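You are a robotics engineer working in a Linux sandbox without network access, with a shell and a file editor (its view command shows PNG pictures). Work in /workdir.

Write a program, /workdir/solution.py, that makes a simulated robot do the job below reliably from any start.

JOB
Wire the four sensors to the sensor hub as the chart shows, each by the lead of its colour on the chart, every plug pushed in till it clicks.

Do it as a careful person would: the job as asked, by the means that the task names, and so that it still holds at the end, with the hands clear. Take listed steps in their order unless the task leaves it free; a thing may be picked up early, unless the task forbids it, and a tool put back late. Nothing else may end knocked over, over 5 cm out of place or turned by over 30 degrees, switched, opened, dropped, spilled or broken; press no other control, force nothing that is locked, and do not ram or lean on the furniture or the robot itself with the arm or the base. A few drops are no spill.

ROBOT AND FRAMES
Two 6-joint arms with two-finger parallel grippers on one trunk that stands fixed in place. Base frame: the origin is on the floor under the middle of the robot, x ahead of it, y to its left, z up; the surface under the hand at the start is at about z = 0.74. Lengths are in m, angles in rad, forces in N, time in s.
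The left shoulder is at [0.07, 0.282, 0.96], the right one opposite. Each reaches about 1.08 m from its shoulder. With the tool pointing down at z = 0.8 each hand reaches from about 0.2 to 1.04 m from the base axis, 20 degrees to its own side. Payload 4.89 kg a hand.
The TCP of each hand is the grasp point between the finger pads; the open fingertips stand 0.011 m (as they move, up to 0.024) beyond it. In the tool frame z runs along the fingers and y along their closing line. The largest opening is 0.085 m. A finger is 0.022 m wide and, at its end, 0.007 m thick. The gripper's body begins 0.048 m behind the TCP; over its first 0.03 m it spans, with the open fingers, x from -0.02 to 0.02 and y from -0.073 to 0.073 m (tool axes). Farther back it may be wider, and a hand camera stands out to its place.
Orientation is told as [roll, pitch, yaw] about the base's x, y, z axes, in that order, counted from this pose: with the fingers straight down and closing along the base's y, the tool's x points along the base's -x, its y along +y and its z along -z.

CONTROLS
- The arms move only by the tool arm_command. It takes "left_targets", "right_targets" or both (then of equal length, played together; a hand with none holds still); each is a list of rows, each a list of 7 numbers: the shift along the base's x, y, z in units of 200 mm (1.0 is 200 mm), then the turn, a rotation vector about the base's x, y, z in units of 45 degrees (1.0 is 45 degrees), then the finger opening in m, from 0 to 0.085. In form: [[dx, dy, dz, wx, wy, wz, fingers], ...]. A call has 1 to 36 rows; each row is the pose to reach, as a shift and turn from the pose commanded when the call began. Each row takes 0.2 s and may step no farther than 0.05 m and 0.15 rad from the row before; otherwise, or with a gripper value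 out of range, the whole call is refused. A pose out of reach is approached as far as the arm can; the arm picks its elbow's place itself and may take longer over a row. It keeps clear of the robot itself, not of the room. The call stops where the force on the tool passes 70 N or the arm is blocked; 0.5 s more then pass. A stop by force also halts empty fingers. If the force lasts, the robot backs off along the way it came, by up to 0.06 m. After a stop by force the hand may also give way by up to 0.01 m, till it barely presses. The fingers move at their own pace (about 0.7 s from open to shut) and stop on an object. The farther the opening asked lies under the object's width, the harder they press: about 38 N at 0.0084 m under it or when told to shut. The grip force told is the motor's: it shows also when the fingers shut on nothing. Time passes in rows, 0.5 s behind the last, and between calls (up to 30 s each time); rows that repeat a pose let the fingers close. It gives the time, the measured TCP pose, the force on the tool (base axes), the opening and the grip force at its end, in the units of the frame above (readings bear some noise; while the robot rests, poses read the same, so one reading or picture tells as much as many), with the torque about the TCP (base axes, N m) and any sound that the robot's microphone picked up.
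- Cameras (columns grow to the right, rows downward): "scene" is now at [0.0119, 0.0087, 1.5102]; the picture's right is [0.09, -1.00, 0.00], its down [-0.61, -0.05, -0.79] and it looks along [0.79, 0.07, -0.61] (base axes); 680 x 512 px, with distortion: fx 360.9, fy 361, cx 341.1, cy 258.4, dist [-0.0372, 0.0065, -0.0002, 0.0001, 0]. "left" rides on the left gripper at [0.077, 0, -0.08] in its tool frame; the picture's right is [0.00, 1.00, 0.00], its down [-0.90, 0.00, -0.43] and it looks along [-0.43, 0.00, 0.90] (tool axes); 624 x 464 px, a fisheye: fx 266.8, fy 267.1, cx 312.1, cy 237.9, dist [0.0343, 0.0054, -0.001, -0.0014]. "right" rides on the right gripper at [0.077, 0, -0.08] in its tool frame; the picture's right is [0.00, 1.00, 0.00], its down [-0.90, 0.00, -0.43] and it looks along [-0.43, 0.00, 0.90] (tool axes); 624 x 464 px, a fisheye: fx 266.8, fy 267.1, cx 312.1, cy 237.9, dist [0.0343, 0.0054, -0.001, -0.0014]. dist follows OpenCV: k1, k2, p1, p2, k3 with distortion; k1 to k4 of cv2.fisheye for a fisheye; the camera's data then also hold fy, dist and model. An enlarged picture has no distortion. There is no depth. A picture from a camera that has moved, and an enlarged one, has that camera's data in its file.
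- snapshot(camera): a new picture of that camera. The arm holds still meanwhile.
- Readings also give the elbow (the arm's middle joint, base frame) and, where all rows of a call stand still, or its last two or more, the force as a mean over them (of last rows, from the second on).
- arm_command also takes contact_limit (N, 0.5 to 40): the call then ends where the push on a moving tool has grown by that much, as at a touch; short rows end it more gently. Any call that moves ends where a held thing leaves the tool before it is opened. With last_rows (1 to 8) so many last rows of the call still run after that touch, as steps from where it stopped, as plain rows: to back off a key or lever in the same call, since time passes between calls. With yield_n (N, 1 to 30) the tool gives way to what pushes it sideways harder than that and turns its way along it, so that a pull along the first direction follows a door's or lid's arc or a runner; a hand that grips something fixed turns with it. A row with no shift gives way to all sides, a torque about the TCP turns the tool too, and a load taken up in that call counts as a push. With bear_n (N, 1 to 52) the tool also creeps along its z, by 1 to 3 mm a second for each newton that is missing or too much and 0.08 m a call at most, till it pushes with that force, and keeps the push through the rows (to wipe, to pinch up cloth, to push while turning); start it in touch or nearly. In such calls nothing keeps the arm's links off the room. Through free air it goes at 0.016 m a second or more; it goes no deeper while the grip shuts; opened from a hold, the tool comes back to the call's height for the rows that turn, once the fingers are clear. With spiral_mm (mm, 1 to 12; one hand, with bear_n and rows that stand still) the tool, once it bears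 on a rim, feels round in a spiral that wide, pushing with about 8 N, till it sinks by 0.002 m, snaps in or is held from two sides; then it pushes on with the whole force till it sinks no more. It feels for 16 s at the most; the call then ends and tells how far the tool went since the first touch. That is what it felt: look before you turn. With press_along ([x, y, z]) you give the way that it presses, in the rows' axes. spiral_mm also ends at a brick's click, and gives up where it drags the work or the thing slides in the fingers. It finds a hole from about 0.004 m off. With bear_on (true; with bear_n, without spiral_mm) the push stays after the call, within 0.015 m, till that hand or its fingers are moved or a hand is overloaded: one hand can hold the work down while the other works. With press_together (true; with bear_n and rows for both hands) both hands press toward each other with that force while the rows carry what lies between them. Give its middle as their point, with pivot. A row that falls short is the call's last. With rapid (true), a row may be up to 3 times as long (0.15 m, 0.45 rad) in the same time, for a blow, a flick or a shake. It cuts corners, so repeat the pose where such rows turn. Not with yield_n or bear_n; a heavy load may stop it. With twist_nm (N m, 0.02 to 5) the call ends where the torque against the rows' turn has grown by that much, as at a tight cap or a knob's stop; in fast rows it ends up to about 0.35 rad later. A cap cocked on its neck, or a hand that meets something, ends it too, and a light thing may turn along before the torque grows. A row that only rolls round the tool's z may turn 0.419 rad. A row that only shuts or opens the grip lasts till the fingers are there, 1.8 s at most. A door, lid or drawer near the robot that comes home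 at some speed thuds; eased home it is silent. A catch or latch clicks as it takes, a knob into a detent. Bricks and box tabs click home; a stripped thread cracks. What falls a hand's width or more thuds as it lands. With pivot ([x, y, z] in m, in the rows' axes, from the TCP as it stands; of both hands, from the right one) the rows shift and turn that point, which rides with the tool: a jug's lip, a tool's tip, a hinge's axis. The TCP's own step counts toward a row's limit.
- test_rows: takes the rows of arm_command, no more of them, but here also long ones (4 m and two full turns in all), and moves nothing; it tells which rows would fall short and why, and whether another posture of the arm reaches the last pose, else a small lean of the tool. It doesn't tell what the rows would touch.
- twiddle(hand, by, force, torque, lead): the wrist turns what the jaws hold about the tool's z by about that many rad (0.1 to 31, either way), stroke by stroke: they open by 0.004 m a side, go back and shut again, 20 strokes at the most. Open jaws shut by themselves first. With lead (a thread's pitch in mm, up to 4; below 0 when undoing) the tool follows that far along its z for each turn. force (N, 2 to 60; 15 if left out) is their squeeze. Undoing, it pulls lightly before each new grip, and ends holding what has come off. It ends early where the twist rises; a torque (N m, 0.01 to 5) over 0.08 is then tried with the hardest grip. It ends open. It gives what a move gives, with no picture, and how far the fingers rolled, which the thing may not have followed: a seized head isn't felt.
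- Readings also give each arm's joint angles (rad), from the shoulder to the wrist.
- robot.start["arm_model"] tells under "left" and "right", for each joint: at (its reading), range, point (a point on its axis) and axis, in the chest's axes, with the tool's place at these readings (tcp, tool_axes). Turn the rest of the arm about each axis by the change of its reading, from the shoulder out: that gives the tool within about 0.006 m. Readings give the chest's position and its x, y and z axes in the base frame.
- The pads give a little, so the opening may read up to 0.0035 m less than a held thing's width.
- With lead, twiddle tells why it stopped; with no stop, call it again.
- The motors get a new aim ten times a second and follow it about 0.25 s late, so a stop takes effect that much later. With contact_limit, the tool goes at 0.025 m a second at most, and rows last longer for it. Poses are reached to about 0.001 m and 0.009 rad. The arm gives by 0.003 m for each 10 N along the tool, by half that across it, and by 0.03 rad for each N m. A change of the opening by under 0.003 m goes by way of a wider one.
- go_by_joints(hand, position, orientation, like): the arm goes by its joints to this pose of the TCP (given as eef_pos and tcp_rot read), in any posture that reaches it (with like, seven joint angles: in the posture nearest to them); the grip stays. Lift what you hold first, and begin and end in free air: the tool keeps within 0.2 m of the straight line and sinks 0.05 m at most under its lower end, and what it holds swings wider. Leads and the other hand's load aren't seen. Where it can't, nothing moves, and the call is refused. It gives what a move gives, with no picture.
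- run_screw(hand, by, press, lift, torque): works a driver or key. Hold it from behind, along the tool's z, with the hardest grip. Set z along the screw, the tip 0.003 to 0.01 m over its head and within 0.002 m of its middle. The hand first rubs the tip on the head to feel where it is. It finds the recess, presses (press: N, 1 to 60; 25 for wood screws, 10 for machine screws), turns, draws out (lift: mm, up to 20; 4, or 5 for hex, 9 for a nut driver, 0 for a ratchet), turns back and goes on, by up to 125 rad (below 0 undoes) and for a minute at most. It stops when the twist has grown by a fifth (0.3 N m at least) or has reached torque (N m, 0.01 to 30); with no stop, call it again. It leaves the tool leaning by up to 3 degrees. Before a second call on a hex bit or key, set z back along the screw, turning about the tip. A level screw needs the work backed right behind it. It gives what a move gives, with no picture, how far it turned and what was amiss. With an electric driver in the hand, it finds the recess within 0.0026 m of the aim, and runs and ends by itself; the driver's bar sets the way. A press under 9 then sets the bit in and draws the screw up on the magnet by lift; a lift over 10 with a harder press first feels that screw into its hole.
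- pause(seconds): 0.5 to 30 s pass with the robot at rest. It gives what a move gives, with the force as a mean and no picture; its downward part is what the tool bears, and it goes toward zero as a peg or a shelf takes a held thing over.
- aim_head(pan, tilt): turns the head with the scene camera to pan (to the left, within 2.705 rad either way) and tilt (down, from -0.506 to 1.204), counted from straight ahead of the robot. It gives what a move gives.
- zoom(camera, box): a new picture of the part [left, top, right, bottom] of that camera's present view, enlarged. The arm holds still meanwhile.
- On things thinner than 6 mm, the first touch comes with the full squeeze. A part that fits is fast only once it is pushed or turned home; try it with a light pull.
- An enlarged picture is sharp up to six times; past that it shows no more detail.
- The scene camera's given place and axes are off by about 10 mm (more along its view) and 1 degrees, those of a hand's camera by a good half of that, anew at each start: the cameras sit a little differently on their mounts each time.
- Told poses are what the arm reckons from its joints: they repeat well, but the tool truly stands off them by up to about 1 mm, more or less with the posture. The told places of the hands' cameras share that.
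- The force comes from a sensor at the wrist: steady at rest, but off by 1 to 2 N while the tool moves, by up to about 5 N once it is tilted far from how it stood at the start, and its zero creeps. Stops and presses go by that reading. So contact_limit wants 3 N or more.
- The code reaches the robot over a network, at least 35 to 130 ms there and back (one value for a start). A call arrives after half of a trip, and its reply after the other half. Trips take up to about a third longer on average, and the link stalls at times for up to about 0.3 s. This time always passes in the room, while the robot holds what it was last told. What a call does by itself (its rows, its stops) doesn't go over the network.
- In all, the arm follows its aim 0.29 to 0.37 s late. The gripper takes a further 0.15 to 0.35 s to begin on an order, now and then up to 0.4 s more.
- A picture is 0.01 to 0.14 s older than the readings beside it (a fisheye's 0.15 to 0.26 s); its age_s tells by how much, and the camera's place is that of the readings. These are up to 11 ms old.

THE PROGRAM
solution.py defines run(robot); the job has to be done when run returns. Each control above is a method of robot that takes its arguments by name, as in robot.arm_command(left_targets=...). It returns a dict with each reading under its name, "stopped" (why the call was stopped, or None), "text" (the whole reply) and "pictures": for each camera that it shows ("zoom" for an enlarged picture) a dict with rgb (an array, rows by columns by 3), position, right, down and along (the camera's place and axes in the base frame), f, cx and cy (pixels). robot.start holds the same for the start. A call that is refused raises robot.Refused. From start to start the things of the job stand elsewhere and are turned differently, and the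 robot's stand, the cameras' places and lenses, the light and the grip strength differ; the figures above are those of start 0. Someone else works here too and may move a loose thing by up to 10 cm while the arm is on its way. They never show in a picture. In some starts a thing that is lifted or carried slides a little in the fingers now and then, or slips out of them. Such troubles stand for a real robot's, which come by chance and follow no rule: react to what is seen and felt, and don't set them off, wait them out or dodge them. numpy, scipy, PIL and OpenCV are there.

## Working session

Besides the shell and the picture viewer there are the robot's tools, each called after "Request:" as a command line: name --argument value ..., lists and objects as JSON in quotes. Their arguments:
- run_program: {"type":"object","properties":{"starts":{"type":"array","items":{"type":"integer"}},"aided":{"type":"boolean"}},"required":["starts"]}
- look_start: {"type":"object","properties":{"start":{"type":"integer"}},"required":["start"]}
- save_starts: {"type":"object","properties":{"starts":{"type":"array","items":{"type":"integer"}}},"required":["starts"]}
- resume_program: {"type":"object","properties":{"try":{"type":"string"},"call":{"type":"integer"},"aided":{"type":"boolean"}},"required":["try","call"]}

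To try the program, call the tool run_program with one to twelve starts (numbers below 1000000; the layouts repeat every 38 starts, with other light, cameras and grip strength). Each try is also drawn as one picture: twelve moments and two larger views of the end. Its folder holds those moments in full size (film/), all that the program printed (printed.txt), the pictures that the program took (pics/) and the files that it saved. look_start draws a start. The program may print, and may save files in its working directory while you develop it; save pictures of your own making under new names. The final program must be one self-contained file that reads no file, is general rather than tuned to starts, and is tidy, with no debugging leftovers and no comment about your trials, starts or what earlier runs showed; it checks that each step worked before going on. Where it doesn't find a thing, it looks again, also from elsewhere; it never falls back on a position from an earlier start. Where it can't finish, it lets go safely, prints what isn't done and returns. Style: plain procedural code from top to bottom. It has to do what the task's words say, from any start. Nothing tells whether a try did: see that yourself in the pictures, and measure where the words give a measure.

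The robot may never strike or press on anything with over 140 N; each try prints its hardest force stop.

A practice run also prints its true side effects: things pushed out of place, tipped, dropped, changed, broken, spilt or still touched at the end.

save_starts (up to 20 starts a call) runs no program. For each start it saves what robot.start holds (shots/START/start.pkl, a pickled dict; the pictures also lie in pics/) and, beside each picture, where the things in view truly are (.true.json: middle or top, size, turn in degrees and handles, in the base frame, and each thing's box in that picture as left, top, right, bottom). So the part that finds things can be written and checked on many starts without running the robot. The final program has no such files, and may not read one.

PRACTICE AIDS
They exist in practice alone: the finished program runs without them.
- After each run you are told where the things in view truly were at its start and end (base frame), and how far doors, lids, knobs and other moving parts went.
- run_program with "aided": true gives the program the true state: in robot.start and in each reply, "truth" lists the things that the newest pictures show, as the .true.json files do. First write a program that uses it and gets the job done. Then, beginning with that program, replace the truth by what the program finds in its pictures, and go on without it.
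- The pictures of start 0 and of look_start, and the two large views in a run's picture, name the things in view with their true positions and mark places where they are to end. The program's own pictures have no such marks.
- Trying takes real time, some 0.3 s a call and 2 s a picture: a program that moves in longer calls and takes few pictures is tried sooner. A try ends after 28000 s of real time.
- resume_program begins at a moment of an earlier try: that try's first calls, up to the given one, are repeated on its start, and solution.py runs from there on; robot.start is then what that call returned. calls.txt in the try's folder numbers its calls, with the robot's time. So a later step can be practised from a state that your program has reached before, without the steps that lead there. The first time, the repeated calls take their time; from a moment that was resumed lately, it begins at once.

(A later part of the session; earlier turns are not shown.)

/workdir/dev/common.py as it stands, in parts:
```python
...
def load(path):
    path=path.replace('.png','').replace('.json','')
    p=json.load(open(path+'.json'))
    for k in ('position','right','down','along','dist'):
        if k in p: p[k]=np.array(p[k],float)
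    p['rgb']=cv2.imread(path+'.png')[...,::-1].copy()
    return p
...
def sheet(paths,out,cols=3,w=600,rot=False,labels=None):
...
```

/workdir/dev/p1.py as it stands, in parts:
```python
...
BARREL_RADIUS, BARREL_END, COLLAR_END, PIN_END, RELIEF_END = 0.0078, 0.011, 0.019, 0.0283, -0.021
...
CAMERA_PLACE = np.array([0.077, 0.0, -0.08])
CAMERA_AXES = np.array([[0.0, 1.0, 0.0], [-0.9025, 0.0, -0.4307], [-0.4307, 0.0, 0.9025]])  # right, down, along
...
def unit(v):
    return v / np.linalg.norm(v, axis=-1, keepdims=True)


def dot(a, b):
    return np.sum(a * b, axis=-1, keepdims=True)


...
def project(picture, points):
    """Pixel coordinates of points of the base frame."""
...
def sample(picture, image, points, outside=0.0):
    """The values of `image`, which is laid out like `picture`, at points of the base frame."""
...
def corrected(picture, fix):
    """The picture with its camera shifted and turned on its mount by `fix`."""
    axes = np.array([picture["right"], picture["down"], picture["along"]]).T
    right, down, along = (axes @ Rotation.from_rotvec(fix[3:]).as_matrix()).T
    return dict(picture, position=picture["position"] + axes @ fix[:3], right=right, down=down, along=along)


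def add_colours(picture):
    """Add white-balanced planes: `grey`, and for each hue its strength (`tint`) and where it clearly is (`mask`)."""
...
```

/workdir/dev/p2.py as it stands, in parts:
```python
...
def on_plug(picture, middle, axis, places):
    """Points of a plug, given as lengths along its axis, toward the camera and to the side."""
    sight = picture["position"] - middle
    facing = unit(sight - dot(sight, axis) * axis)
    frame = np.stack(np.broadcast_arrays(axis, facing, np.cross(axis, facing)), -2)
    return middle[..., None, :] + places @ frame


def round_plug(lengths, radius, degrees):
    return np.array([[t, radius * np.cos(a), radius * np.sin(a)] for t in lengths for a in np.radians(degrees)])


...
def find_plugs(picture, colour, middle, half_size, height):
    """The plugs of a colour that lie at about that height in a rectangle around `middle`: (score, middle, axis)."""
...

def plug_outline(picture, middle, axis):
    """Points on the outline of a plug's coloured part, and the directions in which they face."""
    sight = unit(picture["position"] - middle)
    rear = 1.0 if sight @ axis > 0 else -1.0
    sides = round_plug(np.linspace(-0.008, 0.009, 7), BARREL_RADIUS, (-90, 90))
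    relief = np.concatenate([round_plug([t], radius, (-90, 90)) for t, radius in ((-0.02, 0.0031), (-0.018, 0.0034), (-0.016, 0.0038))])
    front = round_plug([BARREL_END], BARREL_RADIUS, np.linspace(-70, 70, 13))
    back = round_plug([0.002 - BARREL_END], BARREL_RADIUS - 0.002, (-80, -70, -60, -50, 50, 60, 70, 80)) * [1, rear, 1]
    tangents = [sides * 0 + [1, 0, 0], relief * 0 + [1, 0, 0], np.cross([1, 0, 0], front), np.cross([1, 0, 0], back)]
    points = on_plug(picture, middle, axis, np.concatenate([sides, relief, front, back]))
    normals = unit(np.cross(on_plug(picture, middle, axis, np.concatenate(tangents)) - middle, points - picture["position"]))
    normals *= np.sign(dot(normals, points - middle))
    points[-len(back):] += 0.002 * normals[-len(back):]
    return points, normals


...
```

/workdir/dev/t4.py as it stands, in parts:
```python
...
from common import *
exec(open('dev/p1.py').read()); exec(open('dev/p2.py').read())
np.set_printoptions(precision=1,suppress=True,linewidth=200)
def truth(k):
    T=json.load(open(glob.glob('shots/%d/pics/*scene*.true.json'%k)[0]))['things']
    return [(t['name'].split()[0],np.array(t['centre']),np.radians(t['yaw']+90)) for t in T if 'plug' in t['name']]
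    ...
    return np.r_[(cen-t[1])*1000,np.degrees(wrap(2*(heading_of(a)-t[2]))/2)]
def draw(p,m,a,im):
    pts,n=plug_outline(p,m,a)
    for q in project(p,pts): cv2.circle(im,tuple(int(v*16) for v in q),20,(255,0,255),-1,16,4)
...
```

```bash
cd /workdir && cat > dev/t5.py <<'E'
import sys,pickle,time; sys.path.insert(0,'dev')
from t4 import *
fix=np.array([-0.0016,-0.0016,-0.0033,0.006,0.007,0.001])
ims=[]
for k in ('029','034','048','061'):
    told=load('runs/006_start0/pics/%s_zoom'%k)
    p=add_colours(corrected(told,fix))
    print(k,{a:b for a,b in told.items() if a not in('rgb',)} if k=='029' else '')
    ims.append(p['tint']['green'].clip(0,255).astype(np.uint8)[...,None].repeat(3,2)*3)
sheet(ims,'v/a.png',4,400,True)
E
python dev/t5.py; cat runs/006_start0/printed.txt | cut -c1-220 | head -60; cat runs/006_start0/calls.txt | sed -n 26,40p | cut -c1-200
```

```text
029 {'position': array([0.7, 0.1, 0.8]), 'right': array([1. , 0.1, 0. ]), 'down': array([ 0. , -0.8,  0.6]), 'along': array([ 0. , -0.6, -0.8]), 'f': 1275.9, 'cx': 317.8, 'cy': -15.0, 'age_s': 0.253}
034 
048 
061 
above 5.5 [0.7002, 0.075, 0.7848] [0.0, 0.0, -1.396] F [-0.2, -0.1, 0.5] M [0.02, -0.03, 0.01] op 0.0148 0.0 stop None
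stopped stopped in row 1 (left hand): the force on the tool changed by as much as was asked; the commanded pose now lies on the row's line, as far along as the tool got
touch 7.3 [0.7002, 0.0749, 0.7641] [0.0, 0.0, -1.396] F [-0.1, 0.0, 1.4] M [-0.02, 0.02, 0.01] op 0.0148 0.1 stop stopped in row 1 (left hand): the force on the tool changed by as much as was asked; the commanded pose no
   > stopped in row 1 (left hand): the force on the tool changed by as much as was asked; the commanded pose now lies on the row's line, as far along as the tool got
rest 8.4 [0.7001, 0.0749, 0.7641] [0.0, 0.0, -1.396] F [0.2, -0.3, 0.3] M [0.04, 0.02, 0.01] op 0.0148 0.0 stop None
above 11.2 [0.7003, 0.0753, 0.7861] [-0.002, -0.264, -1.397] F [-0.7, -0.8, 0.7] M [0.13, -0.1, 0.04] op 0.0148 0.1 stop None
stopped stopped in row 1 (left hand): the force on the tool changed by as much as was asked; the commanded pose now lies on the row's line, as far along as the tool got
touch 13.0 [0.6997, 0.075, 0.7665] [-0.002, -0.264, -1.397] F [-0.3, -1.1, 1.8] M [0.2, -0.04, 0.03] op 0.0148 0.0 stop stopped in row 1 (left hand): the force on the tool changed by as much as was asked; the commanded p
   > stopped in row 1 (left hand): the force on the tool changed by as much as was asked; the commanded pose now lies on the row's line, as far along as the tool got
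rest 14.1 [0.6997, 0.075, 0.7665] [-0.002, -0.264, -1.397] F [-0.1, -1.0, 1.4] M [0.2, 0.0, 0.02] op 0.0148 0.1 stop None
above 16.5 [0.7008, 0.075, 0.7858] [-0.002, -0.263, -1.397] F [0.0, -1.0, 0.6] M [0.17, 0.01, 0.01] op 0.032 0.0 stop None
stopped stopped in row 1 (left hand): the force on the tool changed by as much as was asked; the commanded pose now lies on the row's line, as far along as the tool got
touch 18.3 [0.7002, 0.075, 0.7655] [-0.002, -0.263, -1.397] F [-0.1, -0.5, 1.2] M [0.12, -0.02, 0.02] op 0.032 0.0 stop stopped in row 1 (left hand): the force on the tool changed by as much as was asked; the commanded p
   > stopped in row 1 (left hand): the force on the tool changed by as much as was asked; the commanded pose now lies on the row's line, as far along as the tool got
rest 19.4 [0.7001, 0.075, 0.7655] [-0.002, -0.263, -1.397] F [0.2, -0.5, 1.0] M [0.13, 0.04, 0.01] op 0.032 0.1 stop None
above 22.0 [0.7002, 0.0754, 0.7857] [-0.007, -0.435, -1.392] F [-0.4, -1.6, 0.9] M [0.27, -0.05, 0.05] op 0.0148 0.2 stop None
stopped stopped in row 1 (left hand): the force on the tool changed by as much as was asked; the commanded pose now lies on the row's line, as far along as the tool got
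touch 23.7 [0.7003, 0.075, 0.7668] [0.002, -0.435, -1.396] F [-0.7, -1.4, 2.1] M [0.27, -0.05, 0.05] op 0.0148 0.2 stop stopped in row 1 (left hand): the force on the tool changed by as much as was asked; the commanded p
   > stopped in row 1 (left hand): the force on the tool changed by as much as was asked; the commanded pose now lies on the row's line, as far along as the tool got
rest 24.8 [0.7003, 0.075, 0.7668] [0.002, -0.435, -1.396] F [-0.4, -1.1, 1.3] M [0.24, -0.02, 0.04] op 0.0148 0.0 stop None
down 28.7 [0.6659, 0.0552, 0.7654] [-0.002, -0.268, -1.517] F [-1.9, 0.2, 7.3] M [0.22, -0.04, 0.01] op 0.032 0.1 stop None
shut 30.3 [0.6674, 0.0555, 0.7664] [0.0, -0.259, -1.517] F [-2.3, 0.4, 13.2] M [0.22, 0.04, 0.03] op 0.0152 38.2 stop None
up 31.9 [0.6657, 0.0552, 0.8185] [-0.002, -0.258, -1.515] F [-0.3, -0.4, 0.4] M [0.09, -0.04, 0.02] op 0.0152 37.3 stop None
turned 35.4 [0.7004, 0.0797, 0.8298] [0.0, -0.263, -0.009] F [-0.3, 0.0, -1.0] M [0.02, -0.07, -0.01] op 0.0152 37.6 stop None
[{'name': 'green plug', 'centre': [0.619, 0.016, 0.748], 'size': [0.016, 0.015, 0.05], 'yaw': -159.0, 'tilt': 90, 'foot_top_z': [0.738, 0.758]}, {'name': 'green plug', 'centre': [0.71, 0.08, 0.812], 'size': [0.016, 0.015
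r 39.4 [0.6596, -0.1999, 0.9196] [0.005, -1.133, 1.568] F [1.4, -0.8, -1.2] M [0.23, 0.06, 0.12] op 0.0852 0.0 stop None
r 41.4 [0.7, -0.06, 0.8299] [0.005, -1.133, 1.566] F [1.3, -0.6, -1.1] M [0.23, 0.06, 0.11] op 0.0852 0.1 stop None
pre 45.9 [0.7509, 0.1947, 0.8089] [0.0, -0.265, 0.0] F [-0.2, -1.1, -1.2] M [0.15, -0.05, 0.03] op 0.0152 38.3 stop None
[{'name': 'green plug', 'centre': [0.625, -0.03, 0.748], 'size': [0.016, 0.015, 0.05], 'yaw': -137.0, 'tilt': 90, 'foot_top_z': [0.737, 0.759]}, {'name': 'green plug', 'centre': [0.76, 0.195, 0.791], 'size': [0.016, 0.01
pre 47.3 [0.7766, 0.1948, 0.8098] [0.0, -0.265, 0.0] F [-0.5, -0.7, -1.0] M [0.1, -0.09, 0.02] op 0.0152 37.7 stop None
[{'name': 'green plug', 'centre': [0.625, -0.029, 0.748], 'size': [0.016, 0.015, 0.05], 'yaw': -138.0, 'tilt': 90, 'foot_top_z': [0.737, 0.759]}, {'name': 'green plug', 'centre': [0.786, 0.195, 0.792], 'size': [0.016, 0.
in -0.001 48.7 [0.7796, 0.194, 0.8093] [-0.002, -0.257, 0.0] F [-0.2, -0.5, -1.6] M [0.07, -0.06, 0.01] op 0.0152 38.0 stop None
in 0.001 49.9 [0.7816, 0.1942, 0.8094] [-0.002, -0.257, 0.0] F [-0.5, -0.4, -1.2] M [0.05, -0.09, 0.01] op 0.0152 37.8 stop None
in 0.003 51.1 [0.7825, 0.1949, 0.8103] [-0.002, -0.264, -0.001] F [-2.6, -1.8, -1.3] M [0.06, -0.06, -0.02] op 0.0152 37.4 stop None
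in 0.005 52.4 [0.7845, 0.1948, 0.8102] [0.007, -0.262, -0.005] F [-5.9, -1.3, 0.7] M [0.03, -0.11, -0.03] op 0.0152 37.8 stop None
in 0.007 53.6 [0.7865, 0.1946, 0.8103] [0.0, -0.262, -0.002] F [-11.4, 2.2, 4.4] M [0.04, -0.09, 0.06] op 0.0152 37.8 stop None
in 0.009 54.9 [0.7901, 0.1949, 0.8103] [0.0, -0.265, -0.002] F [-9.2, 1.9, 6.0] M [0.06, -0.1, 0.07] op 0.0152 38.2 stop None
   > heard: snap
in 0.011 56.1 [0.7904, 0.1946, 0.8103] [0.004, -0.264, 0.009] F [-12.0, 1.5, 6.0] M [0.02, -0.12, 0.04] op 0.0152 38.1 stop None
in 0.013 57.3 [0.7909, 0.1947, 0.8106] [-0.003, -0.248, 0.004] F [-23.0, 3.7, 10.0] M [0.07, 0.06, 0.08] op 0.0152 37.9 stop None
in 0.015 58.6 [0.7912, 0.1947, 0.8102] [0.002, -0.25, -0.005] F [-37.2, 5.9, 15.1] M [0.22, 0.28, 0.21] op 0.0152 37.8 stop None
[{'name': 'green plug', 'centre': [0.626, -0.029, 0.748], 'size': [0.016, 0.015, 0.05], 'yaw': -142.0, 'tilt': 90, 'foot_top_z': [0.737, 0.759]}, {'name': 'green plug', 'centre': [0.8, 0.195, 0.792], 'size': [0.016, 0.01
open 61.8 [0.7911, 0.1948, 0.8104] [0.0, -0.248, -0.005] F [-0.8, -0.7, -1.1] M [0.1, -0.15, 0.02] op 0.032 0.1 stop None
up 63.0 [0.7814, 0.193, 0.8644] [0.004, -0.274, -0.005] F [-0.6, -0.8, -1.6] M [0.11, -0.13, 0.02] op 0.032 0.0 stop None
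[{'name': 'green plug', 'centre': [0.626, -0.029, 0.748], 'size': [0.016, 0.015, 0.05], 'yaw': -142.0, 'tilt': 90, 'foot_top_z': [0.737, 0.759]}, {'name': 'green plug', 'centre': [0.8, 0.195, 0.793], 'size': [0.016, 0.01
26 35.4 s arm_command
27 35.4 s snapshot
28 35.5 s zoom
29 39.4 s arm_command
30 41.4 s arm_command
31 41.5 s snapshot
32 41.5 s zoom
33 41.6 s zoom
34 44.1 s arm_command
35 45.9 s arm_command
36 46.0 s snapshot
37 46.0 s zoom
38 47.3 s arm_command
39 47.3 s snapshot
40 47.4 s zoom
```

View /workdir/v/a.png

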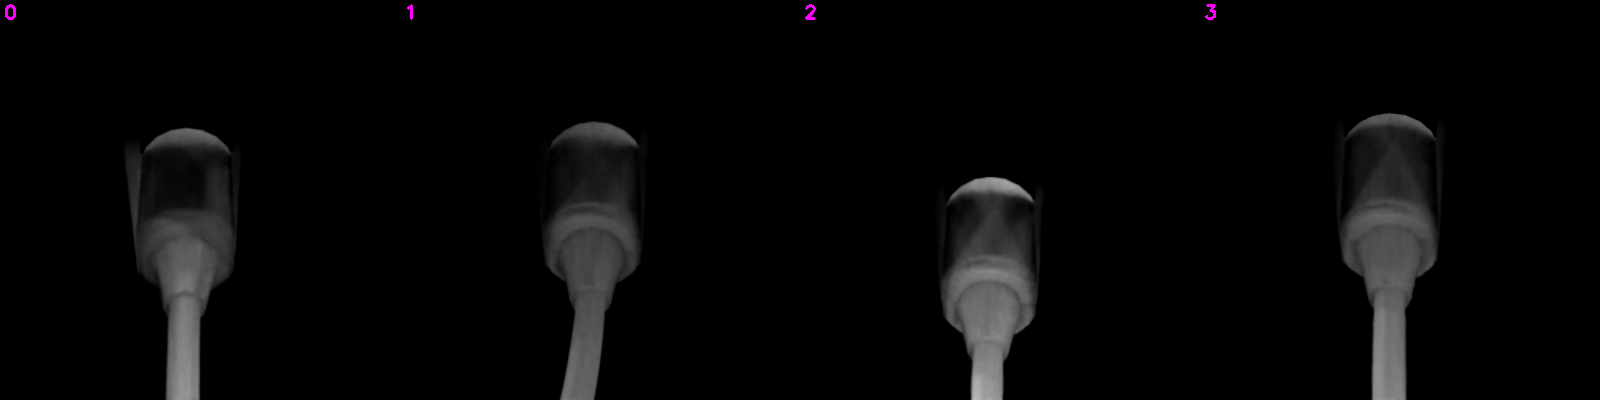

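```bash
cd /workdir && python - <<'E'
s=open('dev/p2.py').read()
i=s.index('def plug_outline')
s=s[:i]+'''def plug_outline(picture, middle, axis, held):
    """Points on the outline of a plug's coloured part, and the ways they face.  The fingers hide a held plug's sides."""
    near_side = np.sign(dot(picture["position"] - middle, axis).mean())
    sides = round_plug([-0.009, -0.0075] if held else np.linspace(-0.008, 0.009, 7), BARREL_RADIUS, (-90, 90))
    for length in () if held else (-0.02, -0.018, -0.016):
        sides = np.r_[sides, round_plug([length], 0.0029 + 0.17 * (length - RELIEF_END), (-90, 90))]
    front = round_plug([BARREL_END], BARREL_RADIUS, np.linspace(-66, 66, 13))
    back = round_plug([0.002 - BARREL_END], BARREL_RADIUS - 0.002, (-78, -66, -54, -42, 42, 54, 66, 78)) * [1, near_side, 1]
    tangents = np.r_[sides * 0 + [1, 0, 0], np.cross([1, 0, 0], np.r_[front, back])]
    points = on_plug(picture, middle, axis, np.r_[sides, front, back])
    normals = unit(np.cross(on_plug(picture, middle, axis, tangents) - middle[..., None, :], points - picture["position"]))
    normals *= np.sign(dot(normals, points - middle[..., None, :]))
    points[..., -len(back):, :] += 0.002 * normals[..., -len(back):, :]
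    return points, normals


def fit_plug(picture, colour, middle, axis, doubts, frame=np.eye(3), held=False):
    """Move a plug's pose till its outline lies on the picture's edges.  Gives the pose and the share of it that fits.

    `doubts` tells how far the pose may be off: along the axes of `frame`, then in turns about them."""
    def pose(x):
        return middle + (x[..., :3] * doubts[:3]) @ frame.T, Rotation.from_rotvec((x[..., 3:] * doubts[3:]) @ frame.T).apply(axis)

    def misses(x):
        points, normals = plug_outline(picture, *pose(x), held)
        return dot(points - edges, normals)[:, 0]

    def residuals(x):
        scaled = misses(x) / (reach / 6)
        return np.r_[weights * scaled / (1 + scaled ** 2) ** 0.35, x]

    x = np.zeros(6)
    if held:
        trials = np.zeros((33 * 33 * 13, 6))
        trials[:, [0, 2, 4]] = np.stack(np.meshgrid(*[np.linspace(-4, 4, n) for n in (33, 33, 13)]), -1).reshape(-1, 3)
        points, normals = plug_outline(picture, *pose(trials), held)
        inside, outside = (sample(picture, picture["tint"][colour], points + side * 0.0007 * normals) for side in (-1, 1))
        contrast = (inside - outside) / (inside + outside + 0.2 * inside.max() + 1)
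        x = trials[np.argmax(contrast.mean(1) - 0.004 * (trials ** 2).sum(1))]
    for reach in (0.0025, 0.0018, 0.0012, 0.0012)[held:]:
        points, normals = plug_outline(picture, *pose(x), held)
        steps = np.arange(-reach - 0.0004, reach + 0.0004, 0.0001)
        profiles = cv2.blur(sample(picture, picture["tint"][colour], points[:, None] + normals[:, None] * steps[:, None]), (3, 1))
        drops = (profiles[:, :-8] - profiles[:, 8:]) / (profiles.max(1, keepdims=True) + 0.25 * profiles.max() + 1)
        strongest = drops.max(1, keepdims=True)
        share = np.maximum(drops - 0.6 * strongest, 0) * (np.abs(np.arange(drops.shape[1]) - drops.argmax(1)[:, None]) < 7) + 1e-9
        edges = points + normals * (share @ steps[4:-4] / share.sum(1))[:, None]
        weights = np.clip(3 * (strongest[:, 0] - 0.1), 0, 1)
        x = least_squares(residuals, x, max_nfev=12, ftol=1e-3).x
    if DEBUG: print((misses(x)*1000).round(2), weights.round(1))
    return *pose(x), np.mean(weights * (np.abs(misses(x)) < 0.0005))
'''
open('dev/p2.py','w').write(s)
s=open('dev/t4.py').read()
s=s.replace("def draw(p,m,a,im):\n    pts,n=plug_outline(p,m,a)","DEBUG=False\ndef draw(p,m,a,im,held=False):\n    pts,n=plug_outline(p,m,a,held)")
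open('dev/t4.py','w').write(s)
E
cat > dev/t5.py <<'E'
import sys,pickle,time; sys.path.insert(0,'dev')
import t4
from t4 import *
t4.DEBUG=False
fix=np.array([-0.0016,-0.0016,-0.0033,0.006,0.007,0.001])
ims=[]
for k in ('029','034','048','061'):
    told=load('runs/006_start0/pics/%s_zoom'%k)
    p=add_colours(corrected(told,fix))
    axes=(np.linalg.inv(CAMERA_AXES)@np.array([told['right'],told['down'],told['along']])).T
    pos=told['position']-axes@CAMERA_PLACE
    a=-axes[:,0]*np.cos(0.262)+axes[:,2]*np.sin(0.262)
    for off in ([0,0,0.0185],[0.005,0,0.015]):
        m=pos+axes@off
        t0=time.time()
        m2,a2,q=fit_plug(p,'green',m,a,np.array([0.003,0.0007,0.003,0.02,0.12,0.02]),axes,True)
        print(k,pos*1000,(m2-pos)@axes*1000,'centre',(m2+0.0037*a2)*1000,'rise %.1f q %.2f t %.2f'%(np.degrees(a2[2]),q,time.time()-t0))
    im=p['rgb'][...,::-1].copy(); im=(255*(im/255.)**0.6).astype(np.uint8); draw(p,m2,a2,im,True); ims.append(im)
sheet(ims,'v/a.png',2,640,True)
E
python dev/t5.py; grep -o "'centre': \[0.[78][0-9]*, 0.[0-9]*, 0.[78][0-9]*\], 'size': [^}]*" runs/006_start0/printed.txt
```

```text
029 [666.8  54.9 766.1] [-2.7  0.8 21. ] centre [668.2  43.3 746.7] rise 3.0 q 0.95 t 0.24
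029 [666.8  54.9 766.1] [ 0.1  0.7 17.2] centre [667.9  47.1 749.2] rise -2.7 q 0.79 t 0.19
034 [700.5  79.1 829.6] [-2.   0.7 20.2] centre [711.4  79.7 810.7] rise 2.0 q 0.75 t 0.20
034 [700.5  79.1 829.6] [ 0.9  0.6 16.3] centre [707.6  79.7 813.3] rise -4.1 q 0.70 t 0.17
048 [776.2 194.3 809.9] [-2.2  0.7 20.5] centre [787.4 195.1 790.9] rise 4.1 q 0.89 t 0.20
048 [776.2 194.3 809.9] [ 0.8  0.6 16.5] centre [783.5 195.  793.6] rise -2.5 q 0.70 t 0.18
061 [791.2 194.2 810.2] [-1.9  0.7 20.2] centre [801.7 194.9 791.4] rise 5.2 q 0.78 t 0.20
061 [791.2 194.2 810.2] [ 1.   0.6 16.4] centre [798.  194.8 793.9] rise -1.7 q 0.68 t 0.17
'centre': [0.71, 0.08, 0.812], 'size': [0.016, 0.015, 0.05], 'yaw': 144.0, 'tilt': 90, 'foot_top_z': [0.803, 0.82]
'centre': [0.76, 0.195, 0.791], 'size': [0.016, 0.015, 0.05], 'yaw': 145.0, 'tilt': 90, 'foot_top_z': [0.783, 0.799]
'centre': [0.786, 0.195, 0.792], 'size': [0.016, 0.015, 0.05], 'yaw': 144.0, 'tilt': 90, 'foot_top_z': [0.783, 0.8]
'centre': [0.8, 0.195, 0.792], 'size': [0.016, 0.015, 0.05], 'yaw': 176.0, 'tilt': 92, 'foot_top_z': [0.784, 0.801]
'centre': [0.8, 0.195, 0.793], 'size': [0.016, 0.015, 0.05], 'yaw': 174.0, 'tilt': 91, 'foot_top_z': [0.784, 0.801]
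```

View /workdir/v/a.png

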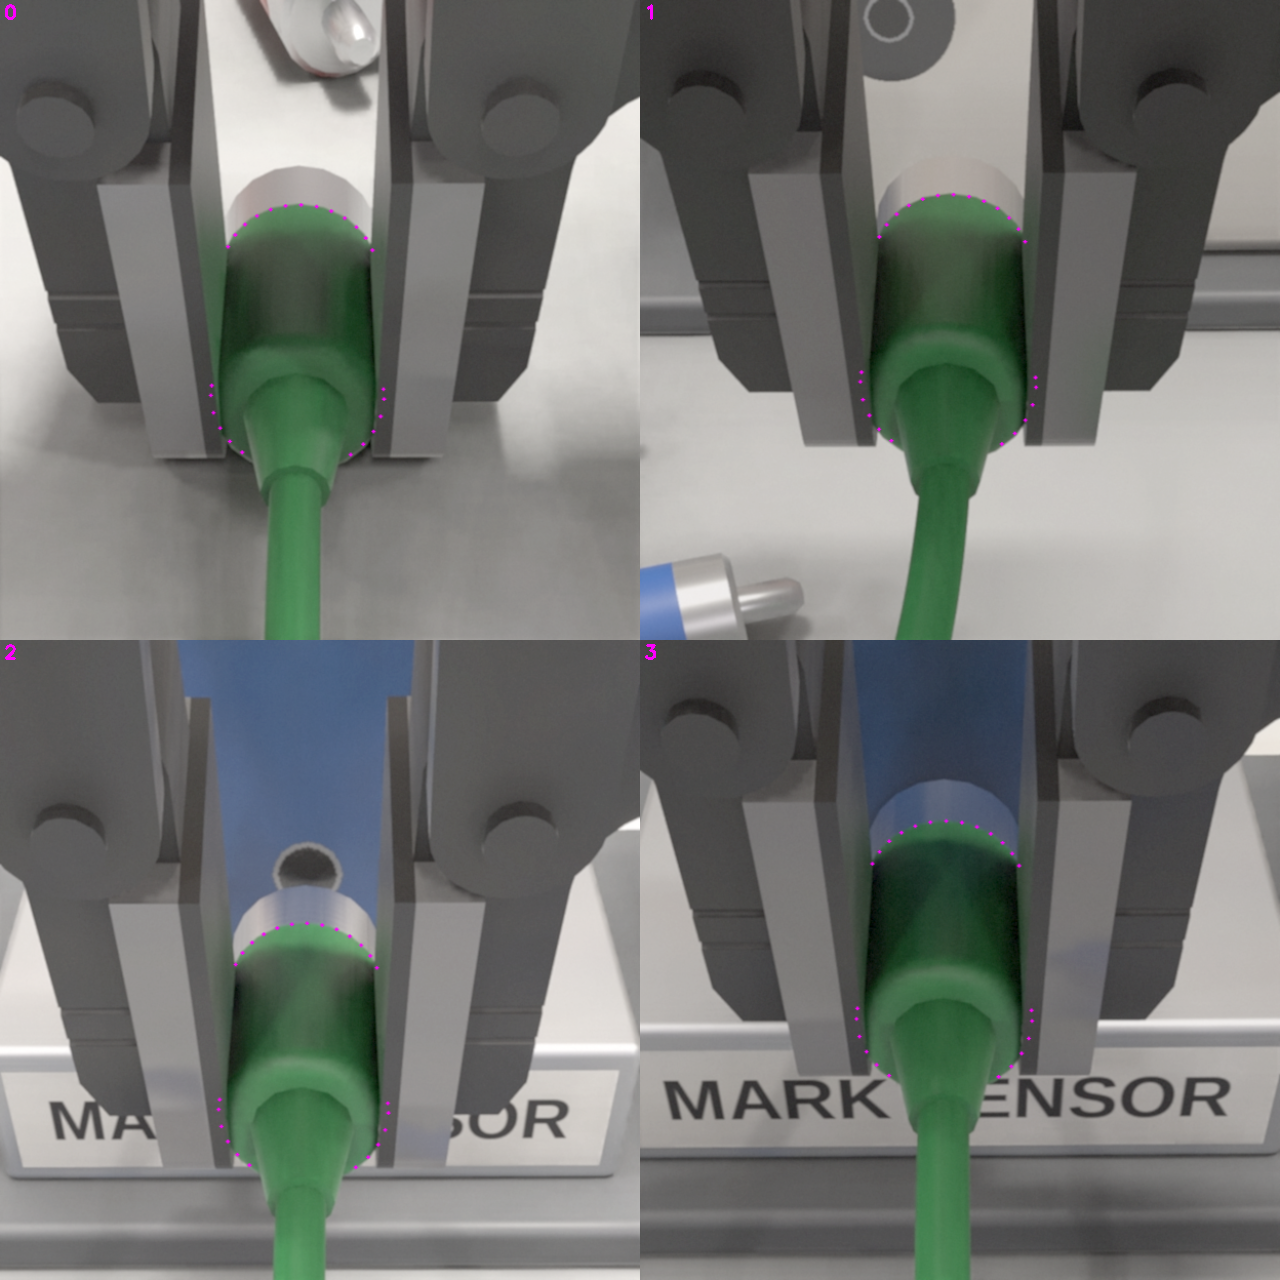

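```bash
cd /workdir && cat > dev/t6.py <<'E'
import sys,pickle,time; sys.path.insert(0,'dev')
import t4
from t4 import *
t4.DEBUG=True
import io,contextlib
np.set_printoptions(precision=2,suppress=True,linewidth=250)
ims=[]
for k in (0,4,9,24,33,15):
    d='runs/008_start%d/'%k
    job=pickle.load(open(d+'job.pkl','rb')); T=truth(k)
    fs=sorted(glob.glob(d+'pics/*zoom.png'))
    for f,h,t in zip([fs[-3],fs[-1]],['left','right'],[T[-1],T[1]]):
        c=t[0]
        p=add_colours(corrected(load(f),job['fix'][h])); im=p['rgb'][...,::-1].copy()
        s,m,a=min(find_plugs(p,c,t[1],(0.03,0.03),0.7478),key=lambda q:np.linalg.norm(q[1]-t[1]))
        m2,a2,q=fit_plug(p,c,m,a,np.array([0.003,0.003,0.00001,0.0001,0.0001,0.1]))
        u=project(p,m2).astype(int); draw(p,m2,a2,im)
        ims.append(cv2.resize(im[u[1]-120:u[1]+120,u[0]-80:u[0]+80],None,fx=3,fy=3,interpolation=cv2.INTER_CUBIC))
sheet(ims[:3],'v/a.png',3,480,True)
E
python dev/t6.py | cut -d']' -f1 | tr -d '[' | python -c "
import sys,numpy as np
np.set_printoptions(precision=2,suppress=True,linewidth=200)
A=np.array([[float(v) for v in l.split()] for l in sys.stdin if len(l.split())==41]);m=A.mean(0);print(len(A));print('sides',m[:14].reshape(-1,2).mean(1),'relief',m[14:20]);print('front',m[20:33]);print('back',m[33:]);print(A.std(0))"
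```

```text
12
sides [-0.05 -0.03 -0.02 -0.01 -0.01 -0.01 -0.01] relief [-0.01  0.02  0.    0.   -0.01 -0.02]
front [-0.02 -0.06 -0.04 -0.01  0.02  0.05  0.02  0.02  0.   -0.02 -0.01 -0.03  0.  ]
back [ 0.    0.01  0.01 -0.08 -0.12 -0.    0.   -0.  ]
[0.05 0.04 0.05 0.04 0.04 0.04 0.05 0.05 0.05 0.05 0.05 0.04 0.05 0.03 0.04 0.03 0.04 0.05 0.04 0.04 0.05 0.04 0.03 0.03 0.05 0.05 0.03 0.02 0.02 0.02 0.03 0.03 0.04 0.1  0.12 0.12 0.08 0.05 0.13
 0.12 0.09]
```

View /workdir/v/a.png

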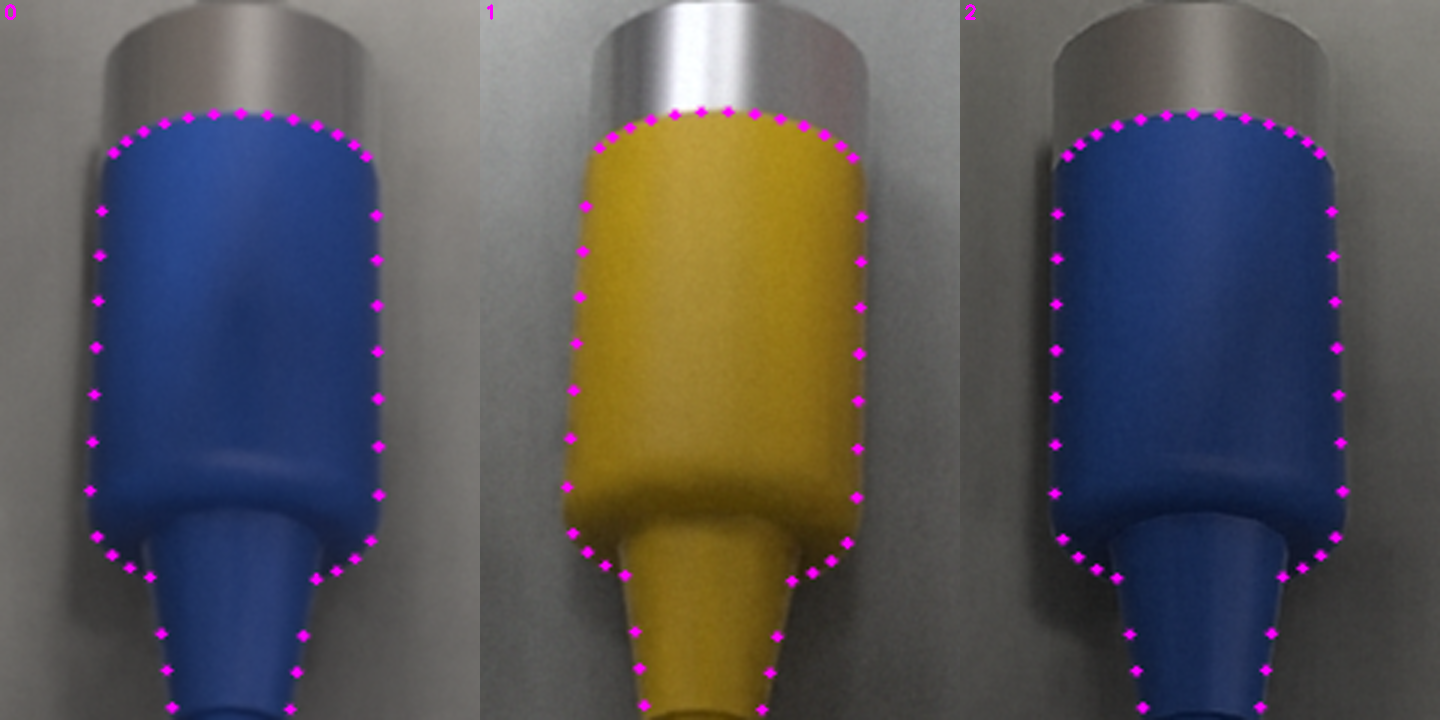

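```bash
cd /workdir && python - <<'E'
s=open('dev/p2.py').read()
s=s.replace('''    sides = round_plug([-0.009, -0.0075] if held else np.linspace(-0.008, 0.009, 7), BARREL_RADIUS, (-90, 90))
    for length in () if held else (-0.02, -0.018, -0.016):
        sides = np.r_[sides, round_plug([length], 0.0029 + 0.17 * (length - RELIEF_END), (-90, 90))]
    front = round_plug([BARREL_END], BARREL_RADIUS, np.linspace(-66, 66, 13))
    back = round_plug([0.002 - BARREL_END], BARREL_RADIUS - 0.002, (-78, -66, -54, -42, 42, 54, 66, 78)) * [1, near_side, 1]
''','''    barrel = round_plug(np.linspace(-0.008, 0.009, 7), BARREL_RADIUS, (-90, 90))
    relief = [round_plug([length], 0.0029 + 0.17 * (length - RELIEF_END), (-90, 90)) for length in (-0.02, -0.018, -0.016)]
    sides = np.zeros((0, 3)) if held else np.concatenate([barrel, *relief])
    front = round_plug([BARREL_END], BARREL_RADIUS, np.linspace(-66, 66, 13))
    back = round_plug([0.002 - BARREL_END], BARREL_RADIUS - 0.002, (-68, -60, -52, -44, -36, 36, 44, 52, 60, 68)) * [1, near_side, 1]
''')
open('dev/p2.py','w').write(s)
E
sed -i 's/t4.DEBUG=False/t4.DEBUG=True; np.set_printoptions(precision=2)/; s/\[0.005,0,0.015\]/[0.004,0,0.016],[-0.004,0,0.0185]/' dev/t5.py; python dev/t5.py | cut -c1-250
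```

```text
[ 0.11 -0.09 -0.01  0.01 -0.02  0.05  0.02  0.06  0.04 -0.02  0.   -0.1   1.   -0.01  0.01 -0.   -0.04  1.06  0.17 -0.02 -0.06  0.01  0.11] [0.4 1.  1.  1.  1.  1.  1.  1.  1.  1.  1.  1.  0.5 1.  0.7 1.  1.  0.9 0.9 1.  1.  1.  0.8]
029 [666.8   54.94 766.08] [-0.63  0.7  18.17] centre [667.97  46.06 748.56] rise -1.7 q 0.86 t 0.25
[-1.01 -0.14 -0.01 -0.   -0.01  0.06  0.03  0.06  0.04 -0.02 -0.   -0.08 -1.01  0.25 -0.17  0.04 -0.05  1.12  0.1  -0.04 -0.1   0.2   0.35] [0.  1.  1.  1.  1.  1.  1.  1.  1.  1.  1.  1.  0.6 1.  0.8 1.  1.  0.8 0.8 1.  1.  1.  1. ]
029 [666.8   54.94 766.08] [ 1.55  0.64 15.28] centre [667.76  48.92 750.54] rise -5.7 q 0.85 t 0.18
[-0.01 -0.06 -0.    0.02 -0.02  0.04  0.01  0.05  0.03 -0.02  0.01 -0.1   1.05 -0.14  0.09 -0.04 -0.04  1.    0.12  0.02 -0.06 -0.07  0.18] [0.7 1.  1.  1.  1.  1.  1.  1.  1.  1.  1.  1.  0.1 0.9 1.  1.  1.  0.9 1.  1.  1.  1.  0.8]
029 [666.8   54.94 766.08] [-1.74  0.74 19.66] centre [668.08  44.61 747.56] rise 0.8 q 0.89 t 0.17
[-0.11 -0.13  0.01  0.05  0.01  0.08  0.02  0.03  0.03 -0.04 -0.04 -0.15  1.05  0.46  0.12 -0.02 -0.07 -0.13 -0.04  0.03 -0.01  0.1   0.22] [0.7 1.  1.  1.  1.  1.  1.  1.  1.  1.  1.  1.  0.5 1.  1.  1.  1.  1.  0.9 1.  1.  1.  1. ]
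034 [700.5   79.13 829.56] [-0.62  0.69 18.37] centre [709.59  79.71 811.93] rise -0.8 q 0.94 t 0.19
[-0.3  -0.17 -0.02  0.02  0.01  0.09  0.04  0.03  0.05 -0.05 -0.03 -0.11  1.13  0.61  0.22  0.04 -0.11 -0.1  -0.07  0.03  0.02  0.2   0.45] [0.4 1.  1.  1.  1.  1.  1.  1.  1.  1.  1.  1.  0.6 1.  1.  1.  1.  1.  1.  1.  1.  1.  1. ]
034 [700.5   79.13 829.56] [ 1.54  0.6  15.49] centre [706.75  79.66 813.88] rise -5.0 q 0.89 t 0.16
[-0.11 -0.08  0.04  0.07  0.01  0.08  0.01  0.02  0.02 -0.04 -0.04 -0.16  1.06  0.34  0.1  -0.07 -0.07 -0.15  0.01  0.04 -0.02  0.03  0.15] [1.  1.  1.  1.  1.  1.  1.  1.  1.  1.  1.  1.  0.3 1.  1.  1.  1.  1.  0.9 1.  1.  1.  1. ]
034 [700.5   79.13 829.56] [-1.76  0.73 19.87] centre [711.09  79.73 810.93] rise 1.5 q 0.95 t 0.16
[-0.13 -0.08  0.01  0.07 -0.01  0.03 -0.   -0.    0.04  0.    0.01 -0.13 -0.95  0.4   0.05 -0.02  0.01 -0.12 -0.08 -0.01  0.    0.16  0.33] [0.8 1.  1.  1.  1.  1.  1.  1.  1.  1.  1.  1.  0.1 1.  1.  1.  1.  1.  1.  1.  1.  1.  1. ]
048 [776.22 194.35 809.87] [-0.45  0.69 18.19] centre [785.1  195.02 792.44] rise 0.1 q 0.95 t 0.17
[-0.27 -0.12 -0.02  0.04 -0.01  0.04  0.01  0.    0.07  0.    0.01 -0.11 -1.01  0.61  0.21  0.01 -0.03 -0.09 -0.07  0.    0.02  0.22  0.57] [0.5 1.  1.  1.  1.  1.  1.  1.  1.  1.  1.  1.  0.6 1.  1.  1.  1.  1.  1.  1.  1.  1.  1. ]
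048 [776.22 194.35 809.87] [ 1.68  0.61 15.35] centre [782.3  194.95 794.36] rise -4.1 q 0.85 t 0.15
[-0.09 -0.06  0.03  0.08 -0.01  0.02 -0.01 -0.02  0.02  0.01  0.02 -0.13 -0.34  0.31  0.02 -0.03  0.02 -0.1  -0.08 -0.03  0.    0.1   0.21] [1.  1.  1.  1.  1.  1.  1.  1.  1.  1.  1.  1.  0.1 1.  1.  1.  1.  1.  1.  1.  1.  1.  1. ]
048 [776.22 194.35 809.87] [-1.52  0.74 19.61] centre [786.5  195.06 791.5 ] rise 2.5 q 0.96 t 0.16
[ 1.13 -0.21 -0.06 -0.01  0.    0.05  0.03  0.02  0.06 -0.02  0.02 -0.1  -0.72  0.28  0.03 -0.04  0.02 -0.03 -0.1   0.01 -0.03  0.06  0.27] [0.3 1.  1.  1.  1.  1.  1.  1.  1.  1.  1.  1.  0.3 1.  1.  1.  1.  1.  1.  1.  1.  1.  1. ]
061 [791.21 194.24 810.22] [-0.29  0.64 18.14] centre [799.66 194.86 792.78] rise 1.3 q 0.91 t 0.16
[ 1.09 -0.24 -0.09 -0.01 -0.01  0.06  0.04  0.07  0.06 -0.03  0.02 -0.11 -0.86  0.48  0.07 -0.   -0.01 -0.02 -0.14  0.01 -0.02  0.16  0.5 ] [0.4 1.  1.  1.  1.  1.  1.  1.  1.  1.  1.  1.  0.5 1.  1.  1.  1.  1.  1.  1.  1.  1.  1. ]
061 [791.21 194.24 810.22] [ 1.82  0.56 15.33] centre [796.92 194.8  794.7 ] rise -3.3 q 0.87 t 0.16
[ 1.15 -0.15 -0.05  0.    0.    0.04  0.02  0.01  0.04 -0.01  0.05 -0.11 -0.56  0.12  0.02 -0.07  0.01 -0.03 -0.05 -0.01 -0.02  0.01  0.2 ] [0.3 1.  1.  1.  1.  1.  1.  1.  1.  1.  1.  1.  0.3 1.  1.  1.  1.  1.  1.  1.  1.  1.  1. ]
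061 [791.21 194.24 810.22] [-1.33  0.66 19.53] centre [801.01 194.87 791.85] rise 3.8 q 0.91 t 0.16
```

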